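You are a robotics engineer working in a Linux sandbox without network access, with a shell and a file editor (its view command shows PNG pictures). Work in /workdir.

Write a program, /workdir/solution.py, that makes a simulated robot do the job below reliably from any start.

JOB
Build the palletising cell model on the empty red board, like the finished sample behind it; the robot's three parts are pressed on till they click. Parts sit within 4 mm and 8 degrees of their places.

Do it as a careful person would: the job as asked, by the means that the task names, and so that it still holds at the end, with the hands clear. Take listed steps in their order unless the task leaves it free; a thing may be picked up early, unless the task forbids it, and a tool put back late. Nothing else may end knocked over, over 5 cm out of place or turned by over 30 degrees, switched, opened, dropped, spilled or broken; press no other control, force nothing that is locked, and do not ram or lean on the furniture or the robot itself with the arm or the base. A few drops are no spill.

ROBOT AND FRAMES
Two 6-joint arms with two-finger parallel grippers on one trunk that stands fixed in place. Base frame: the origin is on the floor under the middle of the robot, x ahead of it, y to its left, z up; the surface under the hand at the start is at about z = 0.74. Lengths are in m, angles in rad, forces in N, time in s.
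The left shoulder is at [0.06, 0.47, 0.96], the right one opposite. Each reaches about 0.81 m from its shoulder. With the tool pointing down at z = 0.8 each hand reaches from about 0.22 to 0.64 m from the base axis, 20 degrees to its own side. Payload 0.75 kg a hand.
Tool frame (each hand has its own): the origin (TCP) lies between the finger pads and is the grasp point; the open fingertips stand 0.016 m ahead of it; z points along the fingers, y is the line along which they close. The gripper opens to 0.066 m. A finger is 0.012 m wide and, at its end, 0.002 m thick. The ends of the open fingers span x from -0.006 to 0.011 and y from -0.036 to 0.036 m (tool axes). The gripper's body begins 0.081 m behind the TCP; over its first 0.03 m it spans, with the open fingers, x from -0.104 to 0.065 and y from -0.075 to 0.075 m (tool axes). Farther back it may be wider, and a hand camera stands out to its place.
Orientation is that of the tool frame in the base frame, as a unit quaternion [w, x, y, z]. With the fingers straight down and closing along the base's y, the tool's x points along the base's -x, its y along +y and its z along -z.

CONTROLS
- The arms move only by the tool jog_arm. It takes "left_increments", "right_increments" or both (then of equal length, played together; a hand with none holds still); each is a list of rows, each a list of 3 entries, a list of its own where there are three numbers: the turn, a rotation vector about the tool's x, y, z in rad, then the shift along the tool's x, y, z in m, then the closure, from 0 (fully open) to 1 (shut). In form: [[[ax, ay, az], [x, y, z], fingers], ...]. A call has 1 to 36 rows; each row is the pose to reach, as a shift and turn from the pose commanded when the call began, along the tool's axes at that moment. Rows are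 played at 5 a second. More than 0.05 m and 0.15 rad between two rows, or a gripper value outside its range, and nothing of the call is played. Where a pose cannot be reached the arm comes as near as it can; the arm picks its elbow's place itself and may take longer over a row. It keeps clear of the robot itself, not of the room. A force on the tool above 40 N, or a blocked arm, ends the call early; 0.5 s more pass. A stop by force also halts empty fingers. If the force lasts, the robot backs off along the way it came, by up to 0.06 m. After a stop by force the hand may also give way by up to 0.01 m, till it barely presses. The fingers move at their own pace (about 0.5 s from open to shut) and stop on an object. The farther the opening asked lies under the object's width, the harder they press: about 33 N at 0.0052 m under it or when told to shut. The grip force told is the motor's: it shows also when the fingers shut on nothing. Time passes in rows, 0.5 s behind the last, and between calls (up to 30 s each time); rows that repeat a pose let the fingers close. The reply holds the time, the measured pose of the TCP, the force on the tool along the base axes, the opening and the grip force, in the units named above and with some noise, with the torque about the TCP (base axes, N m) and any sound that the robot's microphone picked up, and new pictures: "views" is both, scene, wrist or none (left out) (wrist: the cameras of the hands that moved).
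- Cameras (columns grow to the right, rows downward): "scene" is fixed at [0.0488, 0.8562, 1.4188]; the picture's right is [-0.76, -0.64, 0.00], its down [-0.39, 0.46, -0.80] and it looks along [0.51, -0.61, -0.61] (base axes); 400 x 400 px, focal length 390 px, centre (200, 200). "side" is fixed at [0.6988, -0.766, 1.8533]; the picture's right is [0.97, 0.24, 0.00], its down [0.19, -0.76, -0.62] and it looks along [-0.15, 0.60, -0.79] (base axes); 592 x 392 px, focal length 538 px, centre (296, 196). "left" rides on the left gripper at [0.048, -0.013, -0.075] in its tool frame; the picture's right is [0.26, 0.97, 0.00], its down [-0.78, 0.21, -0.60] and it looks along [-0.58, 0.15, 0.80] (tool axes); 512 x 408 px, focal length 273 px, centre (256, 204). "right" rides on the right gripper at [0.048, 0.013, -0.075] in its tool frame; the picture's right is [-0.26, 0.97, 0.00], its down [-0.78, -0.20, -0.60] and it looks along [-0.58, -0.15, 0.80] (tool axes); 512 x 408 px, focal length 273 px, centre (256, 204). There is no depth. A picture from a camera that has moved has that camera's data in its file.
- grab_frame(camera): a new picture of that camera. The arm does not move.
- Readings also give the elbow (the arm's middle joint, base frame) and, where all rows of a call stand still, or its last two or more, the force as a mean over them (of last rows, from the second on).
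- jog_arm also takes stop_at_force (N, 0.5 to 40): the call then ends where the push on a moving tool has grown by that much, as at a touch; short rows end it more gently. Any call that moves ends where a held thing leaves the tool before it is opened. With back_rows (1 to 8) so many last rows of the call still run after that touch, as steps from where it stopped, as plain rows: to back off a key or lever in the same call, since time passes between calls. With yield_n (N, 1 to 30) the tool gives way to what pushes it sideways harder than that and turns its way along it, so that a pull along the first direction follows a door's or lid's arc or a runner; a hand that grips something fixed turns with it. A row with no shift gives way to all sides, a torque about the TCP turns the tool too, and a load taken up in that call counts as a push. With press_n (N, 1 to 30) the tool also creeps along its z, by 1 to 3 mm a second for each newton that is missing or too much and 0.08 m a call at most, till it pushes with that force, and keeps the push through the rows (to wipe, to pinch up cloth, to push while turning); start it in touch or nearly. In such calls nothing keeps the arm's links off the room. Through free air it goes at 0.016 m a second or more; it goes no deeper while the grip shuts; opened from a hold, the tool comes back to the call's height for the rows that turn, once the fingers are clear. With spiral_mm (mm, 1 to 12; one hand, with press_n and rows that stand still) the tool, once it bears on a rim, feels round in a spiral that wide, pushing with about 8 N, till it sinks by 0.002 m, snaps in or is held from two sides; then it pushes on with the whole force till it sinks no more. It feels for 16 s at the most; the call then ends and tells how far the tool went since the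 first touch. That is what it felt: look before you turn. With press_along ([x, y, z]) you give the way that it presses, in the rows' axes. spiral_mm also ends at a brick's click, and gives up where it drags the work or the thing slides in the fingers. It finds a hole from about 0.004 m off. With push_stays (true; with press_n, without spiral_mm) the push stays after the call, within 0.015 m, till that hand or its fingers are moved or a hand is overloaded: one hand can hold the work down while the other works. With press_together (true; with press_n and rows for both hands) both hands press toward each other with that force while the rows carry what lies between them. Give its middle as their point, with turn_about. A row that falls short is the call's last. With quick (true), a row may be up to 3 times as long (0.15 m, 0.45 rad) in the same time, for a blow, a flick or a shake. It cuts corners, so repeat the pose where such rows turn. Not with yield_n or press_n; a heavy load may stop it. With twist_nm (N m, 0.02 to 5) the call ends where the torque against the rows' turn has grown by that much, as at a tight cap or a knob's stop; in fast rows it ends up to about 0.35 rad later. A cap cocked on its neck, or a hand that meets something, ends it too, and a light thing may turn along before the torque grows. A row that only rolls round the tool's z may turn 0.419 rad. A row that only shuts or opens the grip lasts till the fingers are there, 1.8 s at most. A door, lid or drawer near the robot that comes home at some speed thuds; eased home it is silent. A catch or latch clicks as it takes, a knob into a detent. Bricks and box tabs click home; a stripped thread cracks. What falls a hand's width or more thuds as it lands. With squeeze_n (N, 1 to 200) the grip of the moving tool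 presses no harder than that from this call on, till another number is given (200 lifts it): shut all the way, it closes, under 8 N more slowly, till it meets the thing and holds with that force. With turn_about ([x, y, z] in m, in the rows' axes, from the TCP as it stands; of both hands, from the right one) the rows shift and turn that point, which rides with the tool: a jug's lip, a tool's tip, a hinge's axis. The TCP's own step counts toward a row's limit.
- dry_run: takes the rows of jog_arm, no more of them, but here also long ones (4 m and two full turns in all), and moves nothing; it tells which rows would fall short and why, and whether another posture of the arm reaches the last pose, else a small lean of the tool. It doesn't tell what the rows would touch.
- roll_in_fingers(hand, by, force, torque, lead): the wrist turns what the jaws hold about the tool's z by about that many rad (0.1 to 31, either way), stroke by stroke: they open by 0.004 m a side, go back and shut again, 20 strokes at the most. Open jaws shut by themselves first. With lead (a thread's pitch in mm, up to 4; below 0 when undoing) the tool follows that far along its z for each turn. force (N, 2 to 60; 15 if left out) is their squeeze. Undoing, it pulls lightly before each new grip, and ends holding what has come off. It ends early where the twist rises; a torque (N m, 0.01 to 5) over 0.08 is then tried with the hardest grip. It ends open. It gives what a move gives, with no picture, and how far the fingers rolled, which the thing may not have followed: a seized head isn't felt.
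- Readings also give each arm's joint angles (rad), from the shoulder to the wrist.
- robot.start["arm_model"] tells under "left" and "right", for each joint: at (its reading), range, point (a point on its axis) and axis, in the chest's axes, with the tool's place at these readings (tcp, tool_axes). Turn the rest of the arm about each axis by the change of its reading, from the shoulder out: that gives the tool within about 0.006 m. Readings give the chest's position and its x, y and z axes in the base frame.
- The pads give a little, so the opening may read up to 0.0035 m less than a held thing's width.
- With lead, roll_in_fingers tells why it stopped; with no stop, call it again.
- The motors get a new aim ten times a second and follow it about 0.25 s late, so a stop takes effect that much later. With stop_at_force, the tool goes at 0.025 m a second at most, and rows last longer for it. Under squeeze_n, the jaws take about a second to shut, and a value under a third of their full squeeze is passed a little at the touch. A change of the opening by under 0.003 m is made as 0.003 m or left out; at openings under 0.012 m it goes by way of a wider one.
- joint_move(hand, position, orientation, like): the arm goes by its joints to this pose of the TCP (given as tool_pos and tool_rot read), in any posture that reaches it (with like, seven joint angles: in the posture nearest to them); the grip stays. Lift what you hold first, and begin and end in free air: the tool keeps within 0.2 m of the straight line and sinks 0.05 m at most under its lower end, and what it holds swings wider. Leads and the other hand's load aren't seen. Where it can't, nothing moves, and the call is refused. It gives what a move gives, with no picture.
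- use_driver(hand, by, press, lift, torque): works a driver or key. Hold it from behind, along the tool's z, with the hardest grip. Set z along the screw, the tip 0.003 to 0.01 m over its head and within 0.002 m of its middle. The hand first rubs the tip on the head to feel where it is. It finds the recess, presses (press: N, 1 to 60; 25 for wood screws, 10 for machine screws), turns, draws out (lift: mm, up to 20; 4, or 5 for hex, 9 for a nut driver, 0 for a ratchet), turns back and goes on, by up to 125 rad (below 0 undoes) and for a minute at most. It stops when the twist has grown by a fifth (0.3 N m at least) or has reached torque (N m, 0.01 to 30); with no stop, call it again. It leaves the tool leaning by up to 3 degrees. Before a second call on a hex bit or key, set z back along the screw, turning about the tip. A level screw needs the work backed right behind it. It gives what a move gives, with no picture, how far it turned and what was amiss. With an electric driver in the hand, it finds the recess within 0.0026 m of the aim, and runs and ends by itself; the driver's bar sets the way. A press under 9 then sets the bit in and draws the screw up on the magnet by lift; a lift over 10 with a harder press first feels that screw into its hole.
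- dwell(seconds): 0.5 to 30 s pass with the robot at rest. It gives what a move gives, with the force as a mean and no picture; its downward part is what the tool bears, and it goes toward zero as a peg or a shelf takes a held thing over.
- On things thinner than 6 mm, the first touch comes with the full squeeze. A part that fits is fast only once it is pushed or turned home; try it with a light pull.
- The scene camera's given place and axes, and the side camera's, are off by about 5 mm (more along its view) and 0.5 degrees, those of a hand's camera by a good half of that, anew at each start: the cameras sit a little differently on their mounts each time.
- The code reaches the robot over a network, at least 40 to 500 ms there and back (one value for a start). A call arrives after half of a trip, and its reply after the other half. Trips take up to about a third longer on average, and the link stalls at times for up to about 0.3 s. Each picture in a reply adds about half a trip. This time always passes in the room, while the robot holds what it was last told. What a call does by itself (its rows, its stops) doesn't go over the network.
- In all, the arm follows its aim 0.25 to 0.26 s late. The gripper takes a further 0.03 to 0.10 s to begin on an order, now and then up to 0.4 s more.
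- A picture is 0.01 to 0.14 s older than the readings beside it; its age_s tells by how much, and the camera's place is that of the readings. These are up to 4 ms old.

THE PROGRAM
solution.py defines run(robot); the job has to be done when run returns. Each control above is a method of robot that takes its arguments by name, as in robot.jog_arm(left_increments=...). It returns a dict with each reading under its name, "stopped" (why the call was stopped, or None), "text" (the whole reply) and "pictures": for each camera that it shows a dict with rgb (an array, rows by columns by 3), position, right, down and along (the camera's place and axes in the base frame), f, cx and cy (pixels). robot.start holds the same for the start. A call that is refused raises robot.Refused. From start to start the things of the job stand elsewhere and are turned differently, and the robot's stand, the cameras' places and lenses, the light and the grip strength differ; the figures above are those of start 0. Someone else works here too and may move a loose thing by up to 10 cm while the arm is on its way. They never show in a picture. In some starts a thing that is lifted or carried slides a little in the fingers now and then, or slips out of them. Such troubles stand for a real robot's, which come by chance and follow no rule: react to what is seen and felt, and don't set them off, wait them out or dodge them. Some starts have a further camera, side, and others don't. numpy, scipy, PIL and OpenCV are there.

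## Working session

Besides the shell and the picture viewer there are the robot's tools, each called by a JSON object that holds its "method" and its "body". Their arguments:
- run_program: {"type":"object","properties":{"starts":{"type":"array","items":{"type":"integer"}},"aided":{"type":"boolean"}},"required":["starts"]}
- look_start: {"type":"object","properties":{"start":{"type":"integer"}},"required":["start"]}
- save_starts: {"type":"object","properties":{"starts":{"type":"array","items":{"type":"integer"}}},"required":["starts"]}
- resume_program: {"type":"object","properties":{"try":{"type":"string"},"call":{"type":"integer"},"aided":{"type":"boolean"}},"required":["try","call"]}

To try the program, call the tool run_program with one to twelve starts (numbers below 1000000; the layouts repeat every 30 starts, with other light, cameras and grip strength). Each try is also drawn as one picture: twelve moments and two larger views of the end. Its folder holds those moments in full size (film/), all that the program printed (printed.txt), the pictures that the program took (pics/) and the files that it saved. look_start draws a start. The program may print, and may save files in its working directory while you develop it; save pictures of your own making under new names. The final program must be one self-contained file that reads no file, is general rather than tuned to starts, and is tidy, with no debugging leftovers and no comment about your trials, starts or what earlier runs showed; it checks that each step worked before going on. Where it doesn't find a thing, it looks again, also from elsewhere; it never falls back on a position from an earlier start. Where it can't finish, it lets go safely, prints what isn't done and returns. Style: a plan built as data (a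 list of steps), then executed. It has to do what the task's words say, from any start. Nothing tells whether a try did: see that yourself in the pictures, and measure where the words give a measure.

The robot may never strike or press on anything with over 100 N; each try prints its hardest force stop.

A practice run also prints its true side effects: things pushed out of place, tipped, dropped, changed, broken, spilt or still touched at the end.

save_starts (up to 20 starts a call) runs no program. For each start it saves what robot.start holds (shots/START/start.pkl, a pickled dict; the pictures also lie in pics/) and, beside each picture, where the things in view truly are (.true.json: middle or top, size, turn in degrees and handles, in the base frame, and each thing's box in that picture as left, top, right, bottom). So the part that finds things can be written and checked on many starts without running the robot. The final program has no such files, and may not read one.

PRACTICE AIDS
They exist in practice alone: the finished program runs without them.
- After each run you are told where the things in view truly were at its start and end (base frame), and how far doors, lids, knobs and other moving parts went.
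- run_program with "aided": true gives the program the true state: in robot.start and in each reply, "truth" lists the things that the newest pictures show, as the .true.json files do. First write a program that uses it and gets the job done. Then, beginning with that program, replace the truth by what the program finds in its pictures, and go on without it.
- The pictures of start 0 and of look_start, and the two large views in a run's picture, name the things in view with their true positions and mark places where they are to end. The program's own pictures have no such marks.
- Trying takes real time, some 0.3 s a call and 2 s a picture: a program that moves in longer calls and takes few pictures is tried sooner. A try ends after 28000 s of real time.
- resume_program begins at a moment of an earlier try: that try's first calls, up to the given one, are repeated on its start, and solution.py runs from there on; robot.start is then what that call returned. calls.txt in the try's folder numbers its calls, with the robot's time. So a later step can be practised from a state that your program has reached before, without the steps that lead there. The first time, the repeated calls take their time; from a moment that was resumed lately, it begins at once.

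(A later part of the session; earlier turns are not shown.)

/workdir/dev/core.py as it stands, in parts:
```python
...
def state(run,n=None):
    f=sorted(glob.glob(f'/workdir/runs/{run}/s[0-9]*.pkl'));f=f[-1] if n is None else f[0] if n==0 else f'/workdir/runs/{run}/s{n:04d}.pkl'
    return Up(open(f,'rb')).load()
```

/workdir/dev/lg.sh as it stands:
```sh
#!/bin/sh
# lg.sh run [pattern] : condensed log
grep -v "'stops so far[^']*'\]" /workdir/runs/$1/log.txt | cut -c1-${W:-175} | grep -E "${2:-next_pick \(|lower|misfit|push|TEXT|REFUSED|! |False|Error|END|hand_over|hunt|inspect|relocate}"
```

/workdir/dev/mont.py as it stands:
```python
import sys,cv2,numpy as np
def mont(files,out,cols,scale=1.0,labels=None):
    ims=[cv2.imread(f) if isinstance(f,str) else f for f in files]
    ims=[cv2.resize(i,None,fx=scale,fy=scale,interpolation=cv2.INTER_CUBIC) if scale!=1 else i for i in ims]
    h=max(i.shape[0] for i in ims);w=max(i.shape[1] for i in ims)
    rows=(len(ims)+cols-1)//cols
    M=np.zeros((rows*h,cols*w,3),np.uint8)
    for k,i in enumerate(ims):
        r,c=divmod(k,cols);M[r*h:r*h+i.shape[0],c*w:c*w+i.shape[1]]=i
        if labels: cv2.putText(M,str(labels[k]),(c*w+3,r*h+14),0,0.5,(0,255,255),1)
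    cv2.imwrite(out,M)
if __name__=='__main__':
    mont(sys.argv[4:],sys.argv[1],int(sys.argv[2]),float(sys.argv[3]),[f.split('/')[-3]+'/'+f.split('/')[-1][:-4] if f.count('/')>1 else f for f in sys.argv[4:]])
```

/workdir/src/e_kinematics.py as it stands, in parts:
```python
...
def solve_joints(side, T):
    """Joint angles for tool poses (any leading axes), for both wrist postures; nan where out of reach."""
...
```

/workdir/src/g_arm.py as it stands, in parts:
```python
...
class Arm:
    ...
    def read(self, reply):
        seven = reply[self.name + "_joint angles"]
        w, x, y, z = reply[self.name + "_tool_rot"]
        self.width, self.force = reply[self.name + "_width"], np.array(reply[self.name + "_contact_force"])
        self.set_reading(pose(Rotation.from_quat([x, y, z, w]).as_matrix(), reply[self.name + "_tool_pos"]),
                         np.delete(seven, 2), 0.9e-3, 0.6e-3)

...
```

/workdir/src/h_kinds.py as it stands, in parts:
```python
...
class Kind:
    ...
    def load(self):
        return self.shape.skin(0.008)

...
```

```bash
cd /workdir; for s in 61 64 67 68 69 70 72 73 75 77 78; do cp runs/023_start$s/lay.pkl dev/lay_$s.pkl; tail -1 runs/023_start$s/log.txt; done; grep -n "cabinet" runs/023_start61/log.txt | head -50 | cut -c1-170
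```

```text
[1189 2932s c304 w3361] END 266 MB
[1286 4008s c259 w3788] END 264 MB
[944 2210s c190 w2125] END 243 MB
[1364 2864s c332 w3150] END 248 MB
[887 2262s c177 w2310] END 266 MB
[801 1700s c141 w1846] END 248 MB
[884 1864s c167 w1949] END 240 MB
[914 2273s c191 w2331] END 224 MB
[782 1800s c154 w1930] END 262 MB
[891 2006s c150 w1971] END 247 MB
[1040 2292s c193 w2363] END 260 MB
12:[24 51s c15 w103] search cabinet True [0.84] cabinet@[425.1 298.9 783.1] 8
17:[24 51s c18 w119] < ordered ['magazine wheel 1', 'magazine wheel 2', 'magazine wheel 3', 'post 1', 'post 2', 'post 3', 'pallet', 'pallet wheel 1', 'pallet wheel 2', 'b
86:[96 216s c29 w272]  v23 l cabinet True 0.96 n285 [ 0.  -0.1  0.1 -0.6  0.1  0.2] [-104.6]
225:[302 629s c61 w694]  v64 l cabinet True 0.98 n114 [ 0.  -0.  -0.1  0.3  0.8  1.2] [-104.6]
227:[302 629s c61 w694]  v64 l cabinet True 0.98 n114 [-0.  0. -0. -0.  0.  0.] [-104.6]
326:[475 1032s c83 w1088] < next_pick ('cabinet', 'cabinet@[423.6 302.3 783.2]', np.float64(0.2), 'Put')
327:[475 1032s c83 w1088] > pick cabinet@[423.6 302.3 783.2] left pad[ 0.  0. 45.] z[ 0.2  0.  -1. ] w32 c0.0
330:[481 1054s c85 w1104]  v92 l cabinet True 0.95 n109 [ 0.1 -0.1  0.1 -0.5 -0.7 -0.4] [-104.6]
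333:[484 1059s c85 w1108]  v93 l cabinet True 0.93 n209 [-0.2 -0.1  0.   0.  -0.1 -0.5] [-104.6]
335:[489 1070s c85 w1116] > put cabinet@[420.2 304.5 812.8]
338:[493 1078s c86 w1128]  v94 l cabinet False 0.35/0.36 n245 [0. 0. 0. 0. 0. 0.] [-104.6]
341:[500 1092s c87 w1153]  v95 l cabinet False 0.31/0.36 n252 [0. 0. 0. 0. 0. 0.] [-104.6]
344:[503 1103s c89 w1172]  v96 r cabinet False 0.22/0.25 n205 [0. 0. 0. 0. 0. 0.] [-104.6]
347:[506 1114s c90 w1193]  v97 r cabinet True 0.36/0.63 n66 [16.   2.3 -1.  -2.8 22.2 12.4] [-104.6]
349:[510 1127s c91 w1218]  v98 r cabinet False 0.22/0.45 n172 [0. 0. 0. 0. 0. 0.] [-104.6]
353:[512 1136s c91 w1232] > put cabinet@[534.3 140.  854.2]
355:[518 1153s c93 w1263]  v99 l cabinet False 0.20/0.32 n268 [0. 0. 0. 0. 0. 0.] [-104.6]
357:[525 1168s c94 w1291]  v100 l cabinet False 0.16/0.29 n241 [0. 0. 0. 0. 0. 0.] [-104.6]
359:[528 1178s c95 w1311]  v101 r cabinet False 0.24/0.26 n177 [0. 0. 0. 0. 0. 0.] [-104.6]
362:[532 1191s c96 w1337]  v102 r cabinet False 0.31/0.42 n82 [0. 0. 0. 0. 0. 0.] [-104.6]
364:[536 1202s c97 w1361]  v103 r cabinet False 0.20/0.24 n146 [0. 0. 0. 0. 0. 0.] [-104.6]
365:[536 1202s c97 w1361] ! put Trouble('the cabinet does not show where the hand should hold it')
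367:[536 1202s c98 w1361] > put cabinet@[529.4 144.  852.6]
371:[542 1222s c98 w1398] > put cabinet@[490.3 121.9 892.5]
372:[546 1232s c99 w1410]  v104 l cabinet False 0.39/0.55 n287 [0. 0. 0. 0. 0. 0.] [-104.6]
373:[553 1245s c100 w1435]  v105 l cabinet True 0.34/0.70 n257 [ 5.2 -0.2  1.6 -0.9 17.9 -2.6] [-104.6]
377:[559 1263s c100 w1463] > put cabinet@[327.3 -61.  830. ]
379:[563 1269s c101 w1471]  v106 l cabinet True 0.65/0.68 n191 [ 1.1  0.   0.4 -0.1  0.5  0.1] [-104.6]
381:[570 1283s c102 w1490]  v107 l cabinet True 0.66/0.71 n188 [ 0.4  0.   0.1 -0.1  0.5 -0.2] [-104.6]
384:[573 1294s c103 w1510]  v108 r cabinet False 0.44/0.49 n45 [0. 0. 0. 0. 0. 0.] [-104.6]
387:[575 1300s c104 w1520]  v109 r cabinet True 0.73 n78 [-0.8  0.4 -0.  -2.3 -3.7 -1.7] [-104.6]
390:[579 1313s c105 w1536]  v110 r cabinet False 0.23/0.32 n208 [0. 0. 0. 0. 0. 0.] [-104.6]
393:[585 1326s c107 w1555]  v111 r cabinet False 0.21/0.34 n239 [0. 0. 0. 0. 0. 0.] [-104.6]
395:[586 1326s c108 w1557]  v112 l cabinet True 0.61/0.67 n192 [ 0.1  0.   0.  -0.   0.2 -0. ] [-104.6]
396:[592 1342s c108 w1575]  lower cabinet sunk 10.5/10 doubt 1.27 from [-1.3  0.6 12.5] to [-3.   0.9 -0.5] turn [ 0.1  0.2 -0.1] tilt 32
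397:[592 1342s c108 w1575]  > ease cabinet@[526.3 158.4 798.4]
400:[595 1345s c111 w1583]  v113 r cabinet False 0.17/0.20 n164 [0. 0. 0. 0. 0. 0.] [-104.6]
402:[596 1345s c113 w1588]  v114 l cabinet False 0.21/0.30 n233 [0. 0. 0. 0. 0. 0.] [-104.6]
406:[604 1365s c114 w1600] < next_pick ('cabinet', 'cabinet@[526.  158.1 798.3]', np.float64(0.3), 'Put')
407:[604 1365s c114 w1600] > pick cabinet@[526.  158.1 798.3] left pad[ 0.  0. 72.] z[ 0.2  0.  -1. ] w32 c0.2
410:[607 1370s c116 w1606]  v115 l cabinet False 0.19/0.40 n126 [0. 0. 0. 0. 0. 0.] [-104.6]
411:[607 1370s c116 w1606]  > relocate cabinet@[526.1 158.3 798.1]
412:[607 1370s c116 w1607]   search cabinet False [0.23]  115
414:[607 1370s c116 w1607]  > confirm cabinet@[526.1 158.3 798.1]
417:[611 1385s c119 w1622]   v116 r cabinet False 0.17/0.19 n276 [0. 0. 0. 0. 0. 0.] [-104.6]
418:[611 1385s c119 w1622]   > relocate cabinet@[526.1 158.3 798.1]
419:[611 1385s c119 w1623]    search cabinet False [0.12]  116
422:[615 1398s c122 w1635]   v117 r cabinet False 0.11/0.23 n146 [0. 0. 0. 0. 0. 0.] [-104.6]
423:[615 1398s c122 w1635]   > relocate cabinet@[526.1 158.3 798.1]
424:[615 1398s c123 w1636]    search cabinet False [0.16]  117
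```

View /workdir/runs/023_start61/film.png

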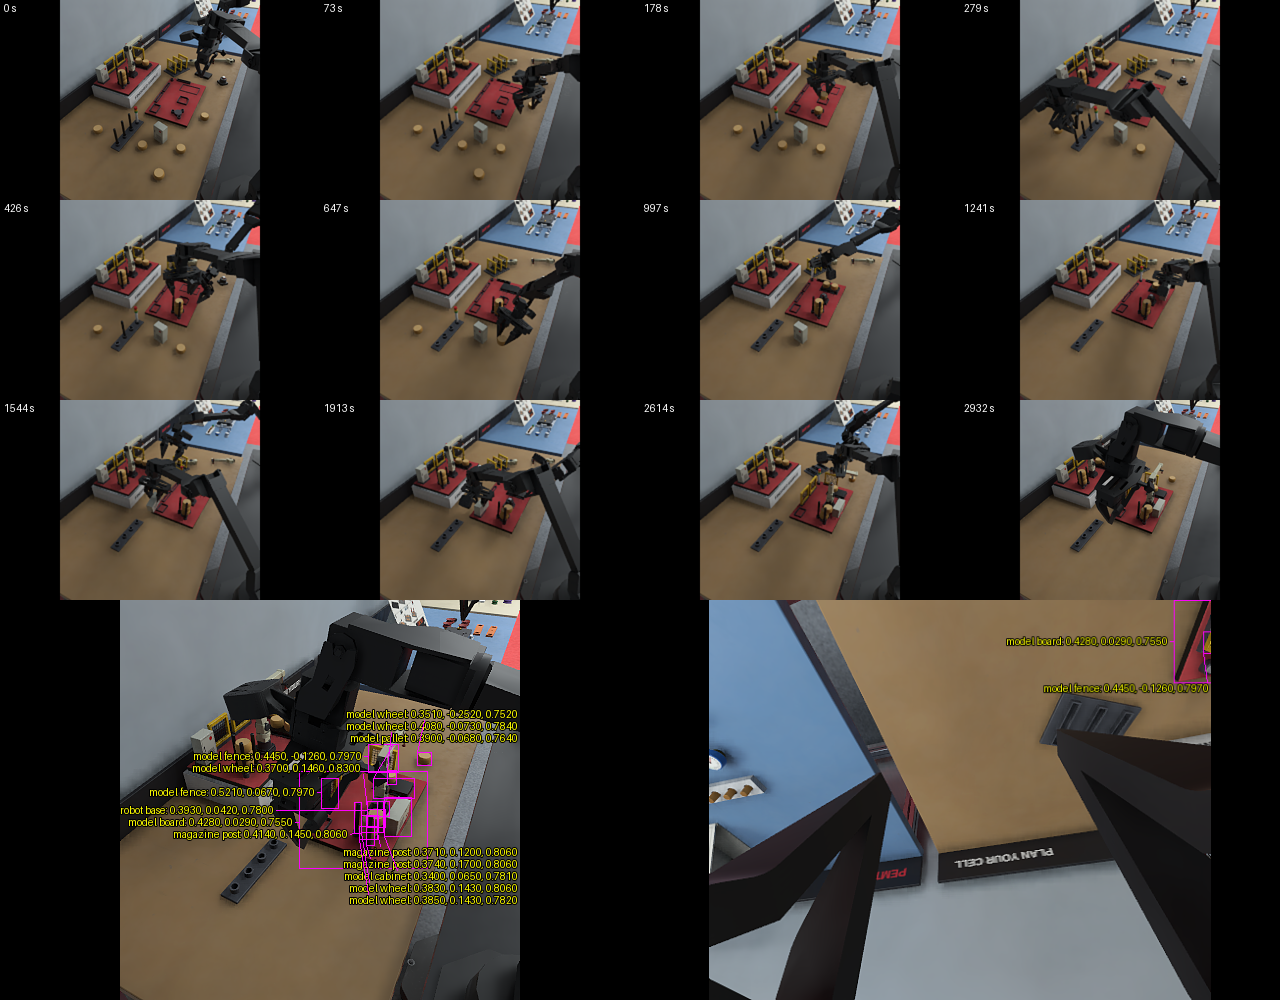

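```bash
cd /workdir; cat dev/sheet.py; python dev/sheet.py 023_start61 93 94 95 96 97 98 104 105 109
```

```text
import sys,cv2,numpy as np
run=sys.argv[1];ims=[]
for a in sys.argv[2:]:
    n,*c=a.split(':');im=cv2.imread(f'/workdir/runs/{run}/v{int(n):03d}.jpg')
    if im is None:continue
    if c:x,y,r=map(int,c[0].split(','));im=cv2.copyMakeBorder(im,r,r,r,r,0)[y:y+2*r,x:x+2*r]
    ims.append(im)
k=2 if len(ims) in(2,4) else 3 if len(ims)>1 else 1;W=min(1000,1950//k);H=W*4//5
ims=[cv2.resize(i,(int(H*i.shape[1]/i.shape[0]),H),interpolation=cv2.INTER_AREA) for i in ims];ims=[cv2.copyMakeBorder(i,0,0,0,max(0,W-i.shape[1]),0)[:,:W] for i in ims]
while len(ims)%k:ims.append(ims[0]*0)
cv2.imwrite('/workdir/view/a.png',np.vstack([np.hstack(ims[i:i+k]) for i in range(0,len(ims),k)]))
```

View /workdir/view/a.png

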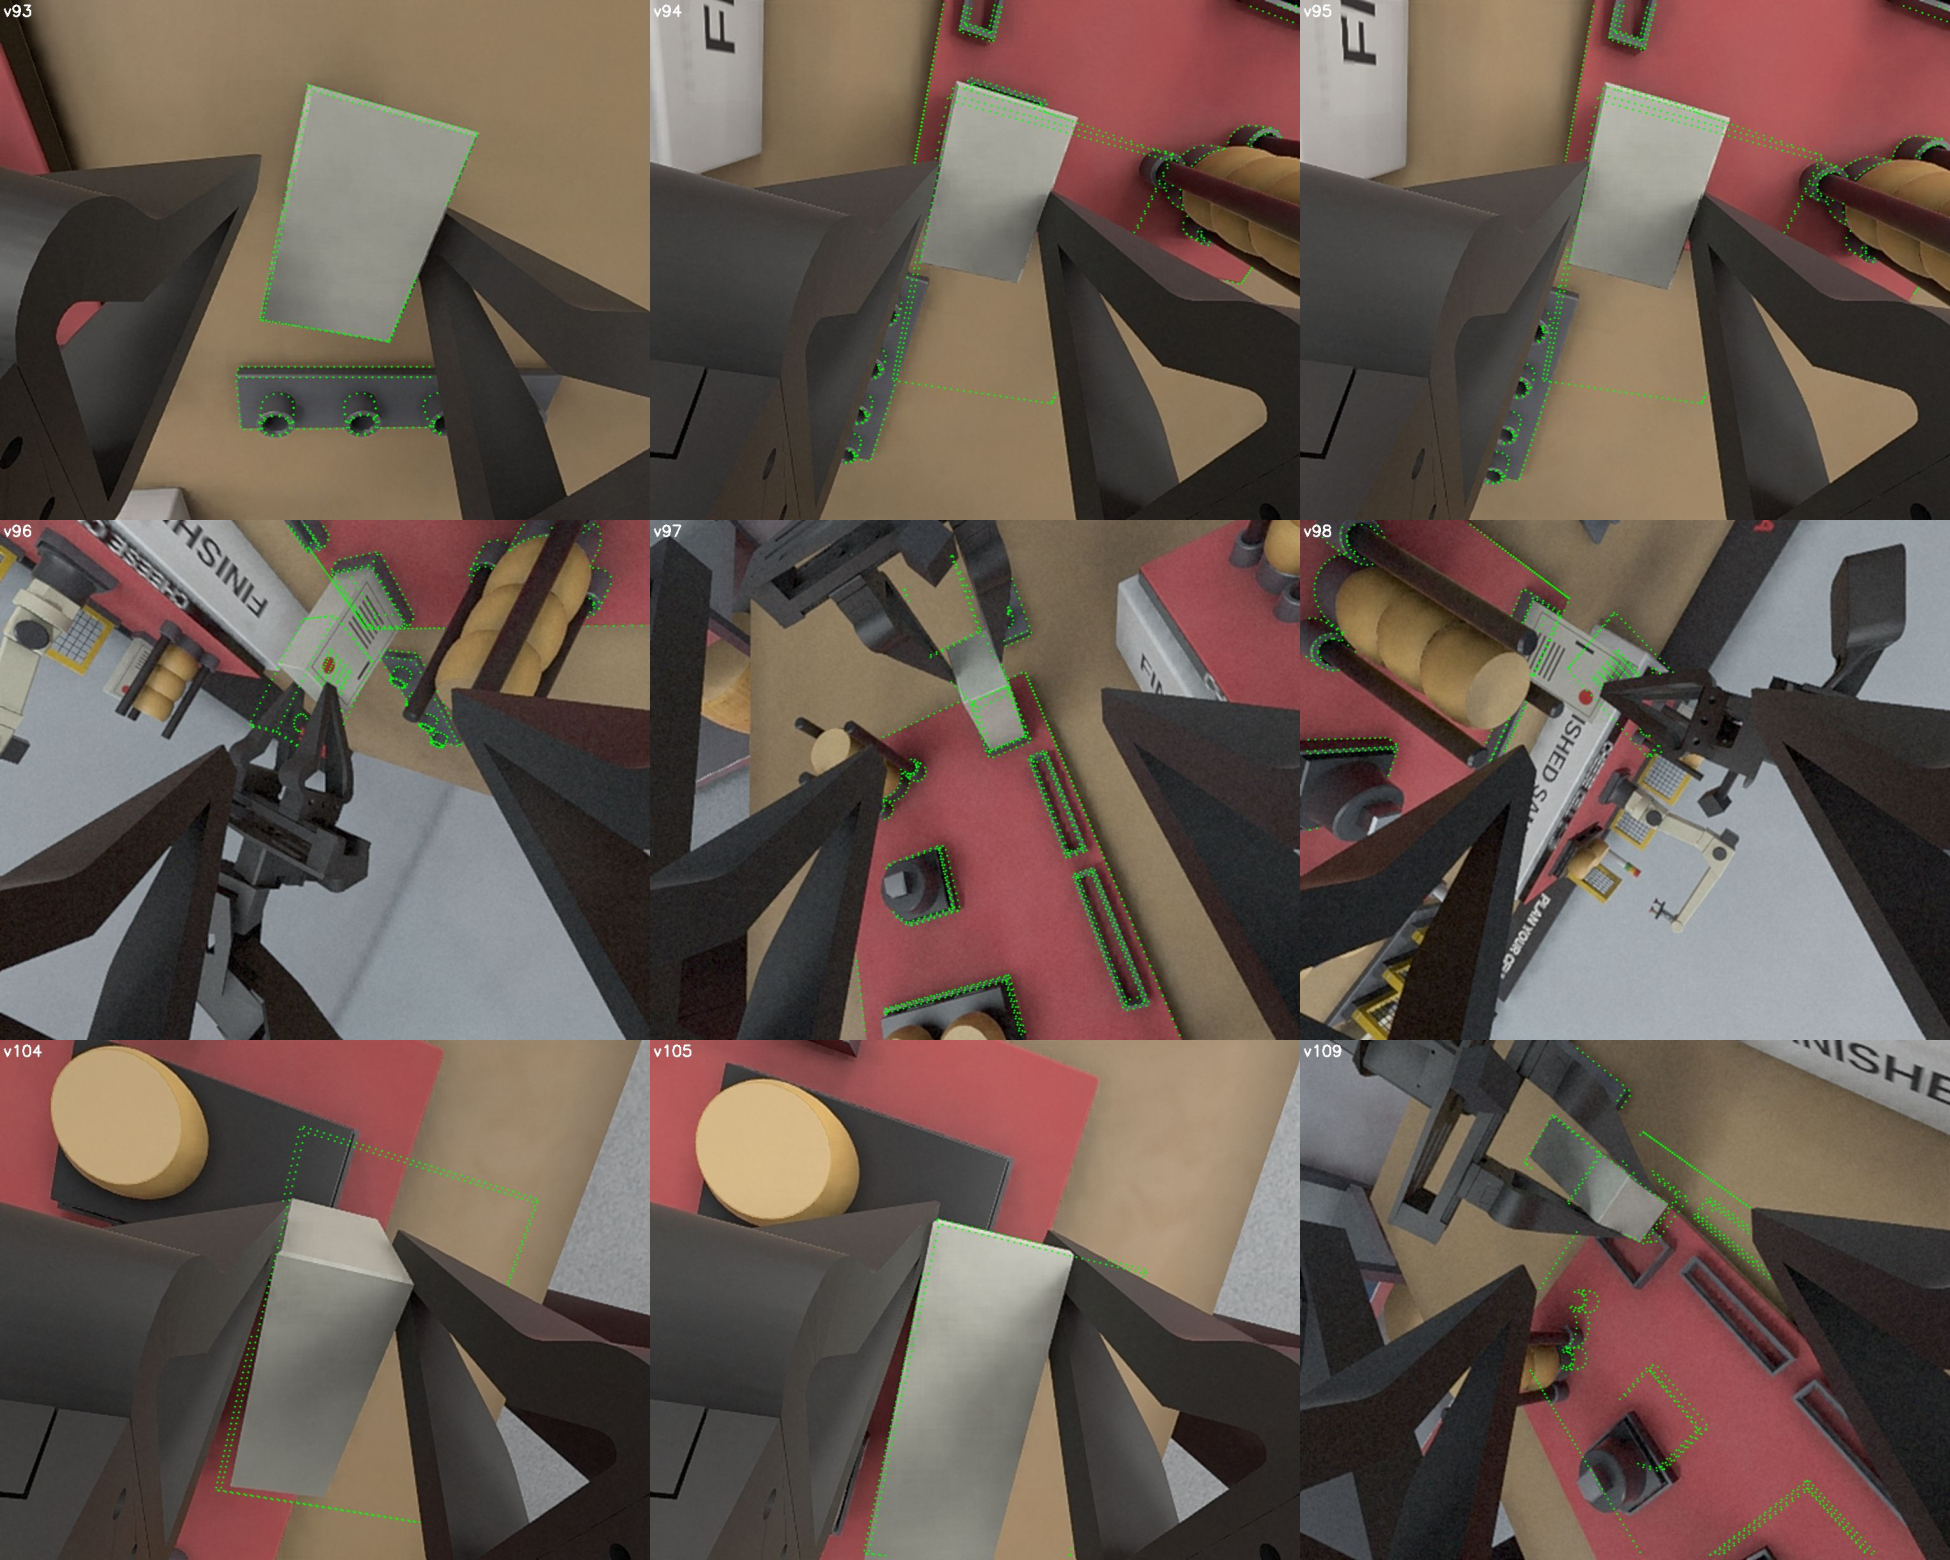

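```bash
cd /workdir; W=150 sh dev/lg.sh 023_start64 "next_pick \(|lower|holds|TEXT|REFUSED|! |False|Error|END|hand_over|hunt|inspect|relocate|audit|search" | head -70
```

```text
[26 58s c3 w47] search board True [0.68] board@[445.4  77.8 755.1] 8
[26 58s c8 w61] search sample True [0, 0.34, 0.49, 0.17, 0.18, 0.17, 0] sample@[772.9  52.9 877.5] 8
[26 58s c10 w70] search fence rack True [0.64, 0.52, 0.52, 0.62, 0.63, 0.55, 0.55, 0.06] fence rack@[ 586.4 -247.6  749.1] 8
[26 58s c11 w74] search rod rack True [0.03, 0.7] rod rack@[554.9 371.5 751. ] 8
[26 58s c12 w75] search wheel True [0.6, 0.62, 0.58, 0.39, 0.54, 0.56, 0.65, 0.68] wheel@[644.9 403.2 752.2] 8
[26 58s c12 w77] search wheel True [0.57, 0.62, 0.58, 0.4, 0.52, 0.56, 0.57, 0.56] wheel@[338.  421.2 752.3] 8
[26 58s c12 w79] search wheel True [0.6, 0.55, 0.41, 0.56, 0.59, 0.11, 0.59, 0.71] wheel@[359.9 303.8 752.3] 8
[26 58s c13 w80] search wheel True [0.6, 0.41, 0.56, 0.12, 0.59, 0.61] wheel@[349.8 533.2 752.3] 8
[26 58s c13 w81] search wheel True [0.58, 0.56, 0.08] wheel@[460.8 442.  752.3] 8
[26 58s c16 w100] search forearm True [0, 0.63, 0.63, 0.43, 0, 0.66, 0.48, 0.07] forearm@[ 319.4 -175.1  755.7] 8
[26 58s c17 w102] search upper arm True [0.84] upper arm@[ 407.8 -366.9  757.3] 8
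[26 58s c17 w104] search cabinet True [0.85] cabinet@[452.1 337.3 783. ] 8
[26 58s c17 w105] search pallet True [0.81] pallet@[ 444.7 -148.8  747.8] 8
[26 58s c18 w111] search base True [0.62, 0.64, 0, 0, 0, 0.47, 0, 0] base@[ 564.6 -421.6  763.5] 8
[26 58s c18 w111] > hunt
[26 58s c22 w127] < next_pick ('magazine wheel 1', 'wheel@[360.1 302.6 752.3]', np.float64(0.1), 'Put')
[45 121s c24 w177]  lower wheel sunk -1.6/0 doubt 0.41 from [-0.1  0.4  4.5] to [ 0.1 -0.1  1.6] turn [-0.1  0.1  0.2] tilt 0
[48 124s c25 w181]  holds wheel True [-0.2  0.4  0.4 -1.3 -0.4 -0.1]
[53 132s c25 w188] holds wheel True [-0.4  0.3  0.5 -1.3 -0.4 -0.1]
[53 132s c25 w188] < next_pick ('magazine wheel 2', 'wheel@[347.6 533.  752.3]', np.float64(0.1), 'Put')
[74 180s c27 w233]  lower wheel sunk -0.4/0 doubt 0.54 from [ 0.  -0.6  4.9] to [ 0.3 -0.2  0.4] turn [-0.2  0.  -0. ] tilt 10
[77 183s c28 w237]  holds wheel True [-0.2  0.5 -0.4 -0.  -0.5 -0. ]
[82 192s c29 w245] holds wheel True [-0.2  0.3 -0.2 -0.1 -0.3  0. ]
[82 192s c29 w245] < next_pick ('magazine wheel 3', 'wheel@[337.7 420.1 752.3]', np.float64(0.1), 'Put')
[110 250s c31 w297]  lower wheel sunk -2.2/0 doubt 0.59 from [ 0.4 -0.3  4.7] to [ 0.5 -1.3  2.2] turn [-0.1 -0.1 -0.2] tilt 10
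[113 253s c32 w302]  holds wheel True [-0.3  0.5 -0.4  1.  -1.6 -0. ]
[118 262s c32 w309] holds wheel True [-0.3  0.3 -0.4  1.  -1.6  0.1]
[118 262s c33 w310] < next_pick ('post 1', 'post@[557.8 350.8 798. ]', np.float64(0.3), 'Put')
[124 274s c34 w319]  v28 l board False 0.50 n84 [0. 0. 0. 0. 0. 0.] 
[136 300s c36 w344]  v30 l post False 0.50/0.52 n56 [0. 0. 0. 0. 0. 0.] 
[153 349s c39 w398]  lower post sunk -1.0/14 doubt 1.02 from [ 0.  -0.2 19.2] to [ 1.8 -1.8 15. ] turn [-0.   0.   0.1] tilt 1
[155 351s c41 w403]  v35 l post False 0.47/0.55 n51 [0. 0. 0. 0. 0. 0.] 
[173 397s c43 w456]  lower post sunk 13.5/14 doubt 0.50 from [ 0.5 -0.3 18.8] to [ 0.  -0.3  0.5] turn [-0.1  0.1  0. ] tilt 0
[177 400s c46 w464]  v41 l post False 0.54/0.57 n65 [0. 0. 0. 0. 0. 0.] 
[177 400s c46 w464]  holds post True [-0.9 -1.6  1.3 -0.8  0.6  0.8]
[181 411s c46 w471] < next_pick ('post 2', 'post@[557.5 398.8 798.2]', np.float64(0.3), 'Put')
[212 486s c51 w539]  lower post sunk 12.9/14 doubt 0.35 from [-0.5 -0.2 18.8] to [ 0.8 -0.1  1.1] turn [-0.   0.   0.1] tilt 0
[216 489s c54 w549]  holds post True [-0.  -0.3  0.7  0.2  0.3 -0. ]
[220 501s c54 w553] < next_pick ('post 3', 'post@[556.8 447.  798.4]', np.float64(0.4), 'Put')
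[239 541s c57 w587]  v54 l post False 0.50/0.83 n39 [0. 0. 0. 0. 0. 0.] 
[242 556s c62 w605]  TEXT jog_arm ["right hand out of reach, approached as far as the arm can: row 25 (row 25: the arm would meet the robot's body; sh
[243 557s c62 w607]  TEXT jog_arm ["right hand out of reach, approached as far as the arm can: row 2 (row 2: the arm would meet the robot's body; shor
[245 562s c62 w612]  TEXT jog_arm ['right hand out of reach, approached as far as the arm can: row 15 (row 15: the arm is stretched; short by 0.008 m 
[246 563s c62 w613]  TEXT jog_arm ['right hand out of reach, approached as far as the arm can: row 1 (row 1: the arm is stretched; short by 0.022 m an
[248 568s c62 w618]  TEXT jog_arm ["right hand out of reach, approached as far as the arm can: row 17 (row 17: the arm would meet the robot's body; sh
[249 569s c62 w620]  TEXT jog_arm ["right hand out of reach, approached as far as the arm can: row 2 (row 2: the arm would meet the robot's body; shor
[250 572s c63 w623]  TEXT jog_arm ["right hand out of reach, approached as far as the arm can: row 2 (row 2: the arm would meet the robot's body; shor
[251 574s c63 w625]  TEXT jog_arm ['right hand out of reach, approached as far as the arm can: row 10 (row 10: joint 5 at its end (1 is at the shoulde
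[252 576s c63 w626]  TEXT jog_arm ['right hand out of reach, approached as far as the arm can: row 2 (row 2: joint 5 at its end (1 is at the shoulder)
[253 577s c63 w627]  TEXT jog_arm ['right hand out of reach, approached as far as the arm can: row 1 (row 1: joint 5 at its end (1 is at the shoulder)
[266 599s c64 w651]  lower post sunk 12.0/14 doubt 0.63 from [-0.2 -0.7 20.7] to [0.5 0.5 2. ] turn [-0.1  0.1 -0. ] tilt 10
[270 602s c64 w657]  holds post True [ 0.1 -0.1  3.4 -0.3  0.4  0.9]
[274 611s c64 w662] < next_pick ('pallet', 'pallet@[ 444.4 -147.5  747.8]', np.float64(1.7), 'Put')
[275 612s c64 w662]  TEXT jog_arm ['right hand out of reach, approached as far as the arm can: row 1 (row 1: joint 5 at its end (1 is at the shoulder)
[276 614s c64 w664]  TEXT jog_arm ["right hand out of reach, approached as far as the arm can: row 8 (row 8: the arm would meet the robot's body; shor
[279 624s c64 w670]  TEXT jog_arm ["right hand out of reach, approached as far as the arm can: row 2 (row 2: the arm would meet the robot's body; shor
[280 628s c64 w673]  TEXT jog_arm ["right hand out of reach, approached as far as the arm can: row 14 (row 14: the arm would meet the robot's body; sh
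[282 632s c64 w676]  TEXT jog_arm ["right hand out of reach, approached as far as the arm can: row 12 (row 12: the arm would meet the robot's body; sh
[283 633s c64 w677]  TEXT jog_arm ["right hand out of reach, approached as far as the arm can: row 2 (row 2: the arm would meet the robot's body; shor
[286 654s c64 w689]  TEXT jog_arm ['right hand out of reach, approached as far as the arm can: row 21 (row 21: joint 5 at its end (1 is at the shoulde
[287 655s c64 w689]  TEXT jog_arm ['right hand out of reach, approached as far as the arm can: row 1 (row 1: joint 5 at its end (1 is at the shoulder)
[288 657s c64 w691]  TEXT jog_arm ['right hand out of reach, approached as far as the arm can: row 6 (row 6: joint 6 at its end (1 is at the shoulder)
[289 661s c64 w694]  TEXT jog_arm ["right hand out of reach, approached as far as the arm can: row 15 (row 15: the arm would meet the robot's body; sh
[290 662s c64 w695]  TEXT jog_arm ["right hand out of reach, approached as far as the arm can: row 2 (row 2: the arm would meet the robot's body; shor
[291 665s c64 w697]  TEXT jog_arm ['right hand out of reach, approached as far as the arm can: row 12 (row 12: joint 5 at its end (1 is at the shoulde
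[292 667s c64 w699]  TEXT jog_arm ["right hand out of reach, approached as far as the arm can: row 5 (row 5: the arm would meet the robot's body; shor
[293 668s c64 w700]  TEXT jog_arm ["right hand out of reach, approached as far as the arm can: row 2 (row 2: the arm would meet the robot's body; shor
[294 670s c64 w701]  TEXT jog_arm ["right hand out of reach, approached as far as the arm can: row 3 (row 3: the arm would meet the robot's body; shor
[295 671s c65 w702]  TEXT jog_arm ["right hand out of reach, approached as far as the arm can: row 2 (row 2: the arm would meet the robot's body; shor
[296 672s c65 w703]  TEXT jog_arm ["right hand out of reach, approached as far as the arm can: row 2 (row 2: the arm would meet the robot's body; shor
```

View /workdir/runs/023_start64/film.png

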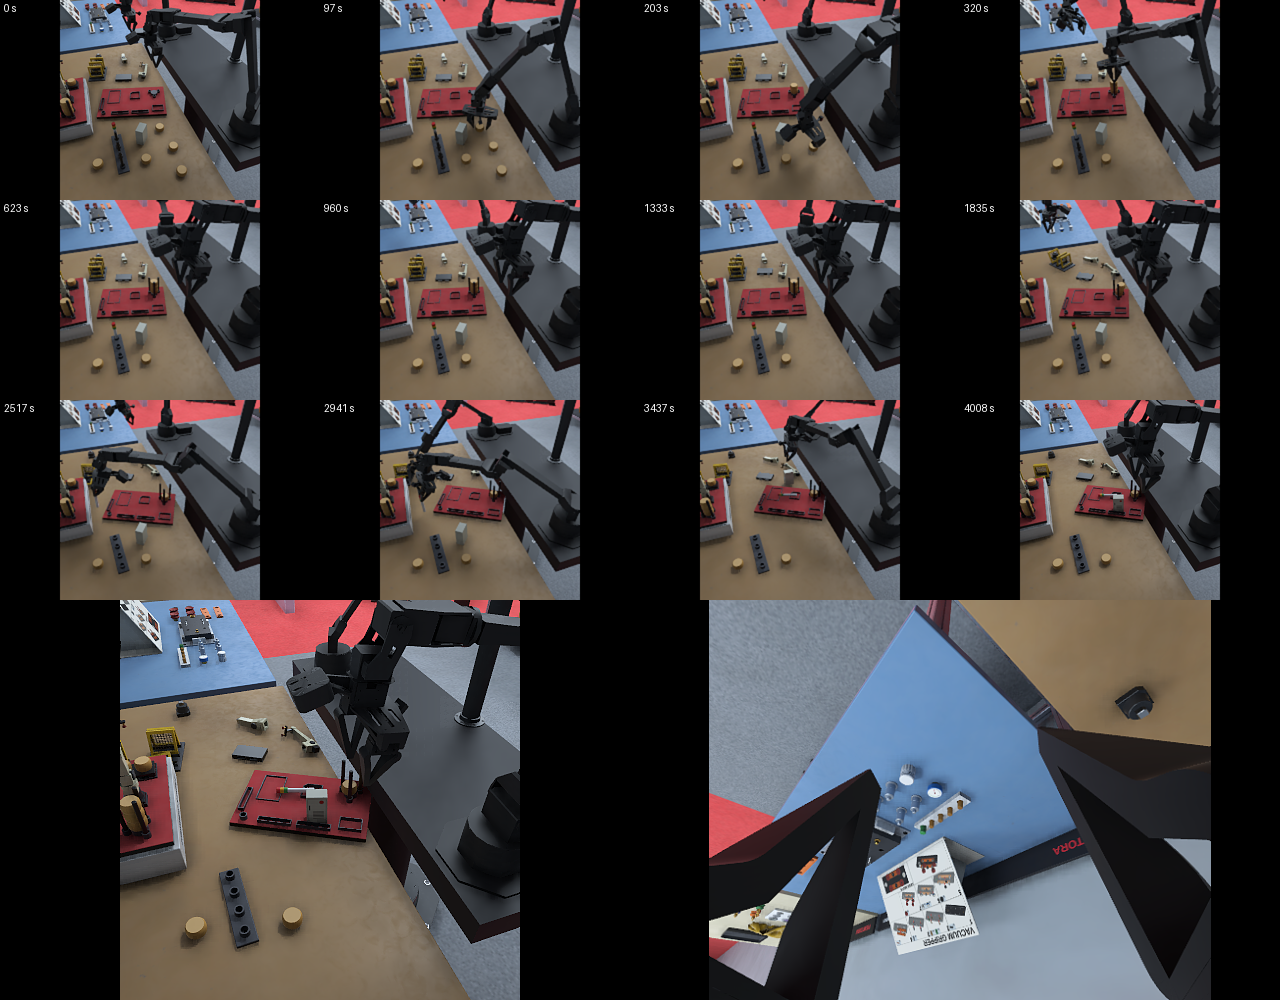

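```bash
cd /workdir; grep -E "^\[(23[5-9]|24[0-5]) " runs/023_start64/log.txt | cut -c1-900; sed -n '238,248p' runs/023_start64/calls.txt | cut -c1-600; ls runs/023_start64 | grep -v "^v" | head -30; grep -l "out of reach" runs/02*/log.txt
```

```text
[235 533s c56 w579]  v53 l board True 0.92 n794 [-0.   0.1 -0.  -0.  -0.  -0. ] 
[235 533s c57 w579]  v53 l post True 0.76/0.76 n44 [-0.4 -0.6  0.3  1.3 -1.2  0.8] 
[239 541s c57 w586]  v54 l board True 0.95 n424 [ 0.  -0.   0.   0.2 -0.1  0. ] 
[239 541s c57 w587]  v54 l post False 0.50/0.83 n39 [0. 0. 0. 0. 0. 0.] 
[241 546s c58 w592]  v55 r board True 0.84 n659 [-0.  -0.  -0.  -0.2 -0.4  0.4] 
[241 546s c58 w592]  v55 r post True 0.81 n45 [ 0.  -0.1  0.2  0.4  0.4  1.3] 
[242 556s c62 w605]  TEXT jog_arm ["right hand out of reach, approached as far as the arm can: row 25 (row 25: the arm would meet the robot's body; short by 0.018 m and 0.035 rad)"]
[243 557s c62 w607]  TEXT jog_arm ["right hand out of reach, approached as far as the arm can: row 2 (row 2: the arm would meet the robot's body; short by 0.006 m and 0.0 rad)"]
[245 562s c62 w612]  TEXT jog_arm ['right hand out of reach, approached as far as the arm can: row 15 (row 15: the arm is stretched; short by 0.008 m and 0.035 rad)']
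238 541.4 s jog_arm
239 541.7 s grab_frame
240 545.7 s jog_arm
241 546.0 s grab_frame
242 556.0 s jog_arm
243 557.2 s jog_arm
244 558.2 s jog_arm
245 562.2 s jog_arm
246 563.3 s jog_arm
247 563.6 s grab_frame
248 568.2 s jog_arm
calls.txt
film
film.png
lay.pkl
log.txt
pics
printed.txt
s0026.pkl
s0336.pkl
s0396.pkl
s0419.pkl
s0462.pkl
s0521.pkl
s0551.pkl
s0556.pkl
s0560.pkl
s0562.pkl
s0565.pkl
s0572.pkl
s0574.pkl
s0578.pkl
s0585.pkl
s0590.pkl
s0593.pkl
s0594.pkl
s0609.pkl
s0612.pkl
s0613.pkl
s0618.pkl
s0626.pkl
runs/023_start61/log.txt
runs/023_start64/log.txt
runs/023_start68/log.txt
```

```bash
cd /workdir; export OMP_NUM_THREADS=1; grep -h "out of reach" runs/023_start61/log.txt runs/023_start68/log.txt | cut -c1-260 | head; ls runs/023_start64/pics | sed -n '50,60p'; python - <<'E'
exec(open('/workdir/dev/core.py').read())
for n in (52,53,54,55,56,57,58):
    d=pickle.load(open(f'/workdir/runs/023_start64/v{n:03d}.pkl','rb'))
    T=d['hands'][1][0];print(n,d['call'],d['arm'],T[:3,3],T[:3,2],solve_joints(1.0,T).round(2).tolist())
b=state('023_start64',336);print([a.q for a in b.world.arms])
E
cat runs/023_start64/pics/$(ls runs/023_start64/pics | grep json | sed -n '56p') | head -c 600
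```

```text
[782 1930s c199 w2349]  TEXT jog_arm ['right hand out of reach, approached as far as the arm can: row 5 (row 5: joint 2 at its end (1 is at the shoulder); short by 0.008 m and 0.017 rad)']
[814 1684s c194 w1902]  TEXT jog_arm ['right hand out of reach, approached as far as the arm can: row 6 (row 6: the arm is stretched; short by 0.016 m and 0.035 rad)']
[822 1698s c197 w1926]  TEXT jog_arm ['right hand out of reach, approached as far as the arm can: row 1 (row 1: the arm is stretched; short by 0.012 m and 0.087 rad)']
[869 1800s c211 w2017]  TEXT jog_arm ['right hand out of reach, approached as far as the arm can: row 1 (row 1: joint 6 at its end (1 is at the shoulder); short by 0.005 m and 0.017 rad)']
[870 1800s c211 w2018]  TEXT jog_arm ['right hand out of reach, approached as far as the arm can: row 1 (row 1: joint 6 at its end (1 is at the shoulder); short by 0.02 m and 0.052 rad)']
[871 1806s c211 w2022]  TEXT jog_arm ['right hand out of reach, approached as far as the arm can: row 27 (row 27: the arm is stretched; short by 0.011 m and 0.035 rad)']
[873 1809s c211 w2023]  TEXT jog_arm ['right hand out of reach, approached as far as the arm can: row 1 (row 1: the arm is stretched; short by 0.021 m and 0.07 rad)']
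[885 1830s c214 w2047]  TEXT jog_arm ['right hand out of reach, approached as far as the arm can: row 1 (row 1: the arm is stretched; short by 0.01 m and 0.035 rad)']
088_left.png
091_left.json
091_left.png
099_left.json
099_left.png
1005_left.json
1005_left.png
1024_left.json
1024_left.png
1032_left.json
1032_left.png
52 225 left [ 0.14 -0.05  0.94] [ 0.57  0.26 -0.78] [[1.68, 0.18, 1.92, -0.81, 0.98, 0.72], [1.68, 0.18, 1.92, 2.34, -0.98, -2.42]]
53 235 left [ 0.14 -0.05  0.94] [ 0.57  0.26 -0.78] [[1.68, 0.18, 1.92, -0.81, 0.98, 0.72], [1.68, 0.18, 1.92, 2.34, -0.98, -2.42]]
54 239 left [ 0.14 -0.05  0.94] [ 0.57  0.26 -0.78] [[1.68, 0.18, 1.92, -0.81, 0.98, 0.72], [1.68, 0.18, 1.92, 2.34, -0.98, -2.42]]
55 241 right [ 0.17 -0.01  0.93] [ 0.62  0.04 -0.78] [[1.61, 0.42, 1.56, -0.72, 1.24, 0.84], [1.61, 0.42, 1.56, 2.42, -1.24, -2.31]]
56 247 right [ 0.31 -0.63  1.45] [ 0.88  0.37 -0.3 ] [[-1.28, 0.16, 0.33, 1.51, 1.89, 0.45], [-1.28, 0.16, 0.33, -1.63, -1.89, -2.7]]
57 254 right [ 0.28 -0.52  1.26] [ 0.99 -0.16 -0.05] [[-0.82, -1.12, 2.25, 1.01, 0.81, -1.6], [-0.82, -1.12, 2.25, -2.13, -0.81, 1.55]]
58 258 right [ 0.28 -0.52  1.26] [ 0.99 -0.15 -0.05] [[-0.81, -1.12, 2.25, 1.01, 0.81, -1.59], [-0.81, -1.12, 2.25, -2.13, -0.81, 1.55]]
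[array([ 0.01, -0.3 ,  1.7 , -0.  ,  1.6 ,  0.  ]), array([-1.36, -1.53,  1.97,  1.67,  2.03, -3.06])]
{"position": [0.2919, -0.4263, 1.2462], "right": [-0.6287, 0.4624, -0.6251], "down": [-0.3984, 0.4987, 0.7697], "along": [0.6678, 0.733, -0.1293], "f": 272.7, "cx": 256.0, "cy": 204.0, "age_s": 0.018}
```

```bash
cd /workdir; grep -n "'base'" runs/023_start68/log.txt | cut -c1-150 | head -4; awk '/next_pick \(.base/{f=1} f' runs/023_start68/log.txt | grep -v " board True" | cut -c1-165 | head -48
```

```text
17:[24 46s c17 w67] < ordered ['magazine wheel 1', 'magazine wheel 2', 'magazine wheel 3', 'post 1', 'post 2', 'post 3', 'pallet', 'pallet wheel 1', '
253:[361 680s c66 w704] < next_pick ('base', 'base@[ 554.2 -451.3  763.5]', np.float64(0.7), 'Put')
257:[363 684s c67 w709] < next_pick ('base', 'base@[ 553.9 -451.4  763.5]', np.float64(1.3), 'Put')
403:[653 1289s c137 w1418] < next_pick ('base', 'base@[465.   45.2 780.7]', np.float64(0.2), 'Put')
[361 680s c66 w704] < next_pick ('base', 'base@[ 554.2 -451.3  763.5]', np.float64(0.7), 'Put')
[361 680s c66 w704] > inspect base@[ 554.2 -451.3  763.5]
[363 684s c67 w709]  v75 r base True 0.92 n211 [  0.1  -0.1 179.9   0.1   0.1   1. ] [-120.7  -66.1 -116.5]
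[363 684s c67 w709] > next_pick
[363 684s c67 w709] < next_pick ('base', 'base@[ 553.9 -451.4  763.5]', np.float64(1.3), 'Put')
[363 684s c67 w709] > pick base@[ 553.9 -451.4  763.5] right pad[ 0.  0. 27.] z[-0.2  0.2 -0.9] w40 c0.7
[365 691s c67 w713]  v76 r base True 0.79 n229 [-0.  -0.1 -0.  -0.3  0.4  1. ] [-120.7  -66.1 -116.5]
[369 696s c67 w717]  v77 r base True 0.77 n296 [-0.  -0.  -0.  -0.2 -0.1  0.6] [-120.7  -66.1 -116.5]
[372 702s c67 w721]  take width 39.6 pad off [0.6 0.5 0.1] tilt 20
[374 706s c67 w725] > put base@[ 556.4 -450.5  798.7]
[380 727s c68 w746]  v78 r base True 0.73/0.73 n299 [ 0.1  1.   0.6 -0.2  0.6  0.1] [-120.7  -66.1 -116.5]
[383 732s c69 w752]  v79 r base True 0.78 n300 [ 0.1  0.2 -0.4 -0.1  0.  -0. ] [-120.7  -66.1 -116.5]
[386 744s c70 w761]  v80 l base True 0.65/0.66 n145 [ 0.  -0.3 -0.1 -0.3  0.6  1.4] [-120.7  -66.1 -116.5]
[394 760s c70 w773]  lower base sunk -0.7/10 doubt 0.66 from [ 0.7  1.4 17.2] to [ 0.8  2.5 10.7] turn [ 0.2 -0.1 -0.2] tilt 21
[396 762s c72 w778]  v81 r base True 0.74/0.73 n304 [-1.3  1.3  0.  -0.4 -0.3 -0.6] [-120.7  -66.1 -116.5]
[400 775s c73 w792]  v82 l base True 0.71 n125 [-0.1  0.  -0.  -0.2 -0.3  0.6] [-120.7  -66.1 -116.5]
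[408 790s c73 w807]  lower base sunk 0.3/10 doubt 0.82 from [-0.2  1.4 14.2] to [0.9 2.  9.7] turn [0.2 0.  0.2] tilt 23
[410 792s c75 w811]  v83 r base True 0.77/0.77 n297 [-2.1  1.9  0.  -0.6 -0.7 -0.3] [-120.7  -66.1 -116.5]
[414 803s c76 w822]  v84 l base True 0.59/0.65 n67 [ 0.  -0.1  0.   0.7  0.1  1.2] [-120.7  -66.1 -116.5]
[423 821s c76 w842]  lower base sunk 0.7/10 doubt 0.84 from [-0.9 -0.5 14.5] to [1.3 2.  9.3] turn [-0.1  0.2 -0. ] tilt 26
[425 822s c79 w847]  v85 r base True 0.73/0.72 n278 [-2.3  2.1 -0.1 -0.5 -0.5 -0.6] [-120.7  -66.1 -116.5]
[429 829s c79 w854]  v86 l cabinet True 0.98 n41 [-0.   0.  -0.   0.  -0.1 -0. ] [-56.6]
[429 829s c80 w855]  v86 l base False 0.41/0.44 n71 [0. 0. 0. 0. 0. 0.] [-120.7  -66.1 -116.5]
[438 847s c80 w874]  lower base sunk 4.2/10 doubt 0.86 from [-0.1  0.7 14.4] to [1.7 2.  5.8] turn [ 0.2 -0.1  0.2] tilt 29
[438 847s c80 w874]  > ease base@[405.4  85.6 785.3]
[441 850s c83 w881]  v87 l cabinet True 0.96 n40 [-0.   0.  -0.  -0.1 -0.2 -0.1] [-56.6]
[441 850s c84 w882]  v87 l base True 0.71/0.76 n49 [-6.3  5.  -0.7 -1.7 -2.  -1.4] [-120.7  -66.1 -116.5]
[442 850s c84 w884]  v88 r base True 0.75 n278 [-1.7  2.3  0.5 -0.4 -0.5  0.3] [-120.7  -66.1 -116.5]
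[442 850s c85 w884]  holds base False [-7.2  6.8 -0.2 -0.4  0.   5.1]
[447 864s c85 w890]  take width 39.5 pad off [-0.7  0.2 -0.2] tilt 18
[449 866s c86 w893]  v89 r base True 0.73/0.73 n295 [ 1.  -0.2 -0.1  0.1  0.3 -0.4] [-120.7  -66.1 -116.5]
[458 882s c86 w910]  v90 l base True 0.72 n141 [-0.  -0.3 -0.1  0.1  0.2  0.7] [-120.7  -66.1 -116.5]
[466 898s c87 w928]  lower base sunk 2.6/10 doubt 1.15 from [-0.8 -0.5 13.3] to [0.9 1.8 7.4] turn [-0.1  0.2 -0. ] tilt 28
[466 898s c87 w928]  > ease base@[404.4  85.2 786.9]
[469 901s c89 w935]  v91 l base True 0.73/0.73 n112 [-7.2  6.4 -0.1 -1.  -1.8 -3.4] [-120.7  -66.1 -116.5]
[470 901s c89 w937]  v92 r base True 0.74 n291 [-0.5  1.  -0.4 -0.6  0.   0.3] [-120.7  -66.1 -116.5]
[470 901s c89 w937]  holds base False [-7.   7.1 -0.6 -0.3  0.2  4.9]
[476 915s c89 w947]  take width 40.0 pad off [ 0.3  0.  -1.7] tilt 17
[478 918s c90 w951]  v93 r base True 0.78/0.78 n305 [-0.2 -0.4  0.5  0.9  0.   0.1] [-120.7  -66.1 -116.5]
[482 928s c92 w963]  v94 l base True 0.66/0.70 n96 [-0.1  0.  -0.  -0.2 -0.2  0.4] [-120.7  -66.1 -116.5]
[488 942s c92 w979]  lower base sunk 3.4/10 doubt 1.11 from [ 0.5  0.2 14.3] to [1.7 1.7 6.6] turn [-0.  -0.1  0. ] tilt 28
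[488 942s c92 w979]  > ease base@[405.1  84.9 786. ]
[491 945s c96 w987]  v95 l base True 0.62/0.61 n72 [-2.3  5.3 -0.1 -1.3  1.2 -2.7] [-120.7  -66.1 -116.5]
[492 945s c96 w990]  v96 r base True 0.74 n311 [-3.8  2.1 -0.3 -0.7 -1.9  0.8] [-120.7  -66.1 -116.5]
[492 945s c96 w990]  holds base False [-5.8  6.8 -0.7 -0.3  0.9  5. ]
[494 954s c96 w995]  take width 40.1 pad off [-0.3 -0.1 -1. ] tilt 18
[495 956s c96 w998] ! put Trouble('the base does not go in')
[495 956s c96 w998] > recover
```

View /workdir/start0/pics/000_side.png

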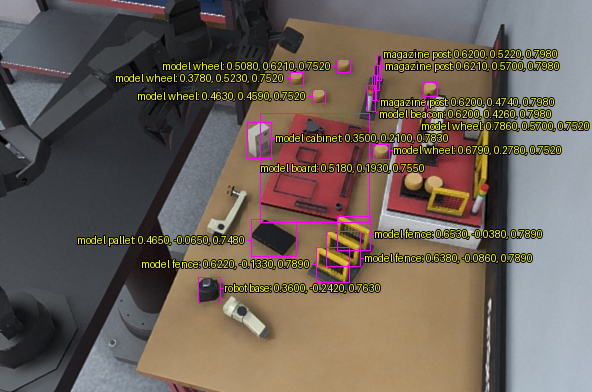

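```bash
cd /workdir; export OMP_NUM_THREADS=1; python - <<'E'
exec(open('/workdir/dev/core.py').read())
for n in (8,74,75,76,77,78):
    d=pickle.load(open(f'/workdir/runs/023_start68/v{n:03d}.pkl','rb'))
    for k,T,kn,p,c in d['things']:
        if k=='base':print(n,T[:3,3],math.degrees(math.atan2(T[1,0],T[0,0])))
E
grep " base " runs/023_start68/log.txt | head -8 | cut -c1-150; python dev/sheet.py 023_start68 75 76 77 88 87 91
```

```text
8 [0. 0. 0.] 0.0
74 [ 0.55 -0.45  0.74] 27.703221638159153
75 [ 0.55 -0.45  0.74] 27.699533570435314
76 [ 0.55 -0.45  0.74] -152.39639955261418
77 [ 0.55 -0.45  0.74] -152.40314245424986
78 [0.4  0.08 0.8 ] -86.99733867549259
[24 46s c14 w56] search base True [0.69] base@[ 553.  -454.1  763.5] 8
[363 684s c67 w709]  v75 r base True 0.92 n211 [  0.1  -0.1 179.9   0.1   0.1   1. ] [-120.7  -66.1 -116.5]
[365 691s c67 w713]  v76 r base True 0.79 n229 [-0.  -0.1 -0.  -0.3  0.4  1. ] [-120.7  -66.1 -116.5]
[369 696s c67 w717]  v77 r base True 0.77 n296 [-0.  -0.  -0.  -0.2 -0.1  0.6] [-120.7  -66.1 -116.5]
[380 727s c68 w746]  v78 r base True 0.73/0.73 n299 [ 0.1  1.   0.6 -0.2  0.6  0.1] [-120.7  -66.1 -116.5]
[383 732s c69 w752]  v79 r base True 0.78 n300 [ 0.1  0.2 -0.4 -0.1  0.  -0. ] [-120.7  -66.1 -116.5]
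[386 744s c70 w761]  v80 l base True 0.65/0.66 n145 [ 0.  -0.3 -0.1 -0.3  0.6  1.4] [-120.7  -66.1 -116.5]
[394 760s c70 w773]  lower base sunk -0.7/10 doubt 0.66 from [ 0.7  1.4 17.2] to [ 0.8  2.5 10.7] turn [ 0.2 -0.1 -0.2] tilt 21
```

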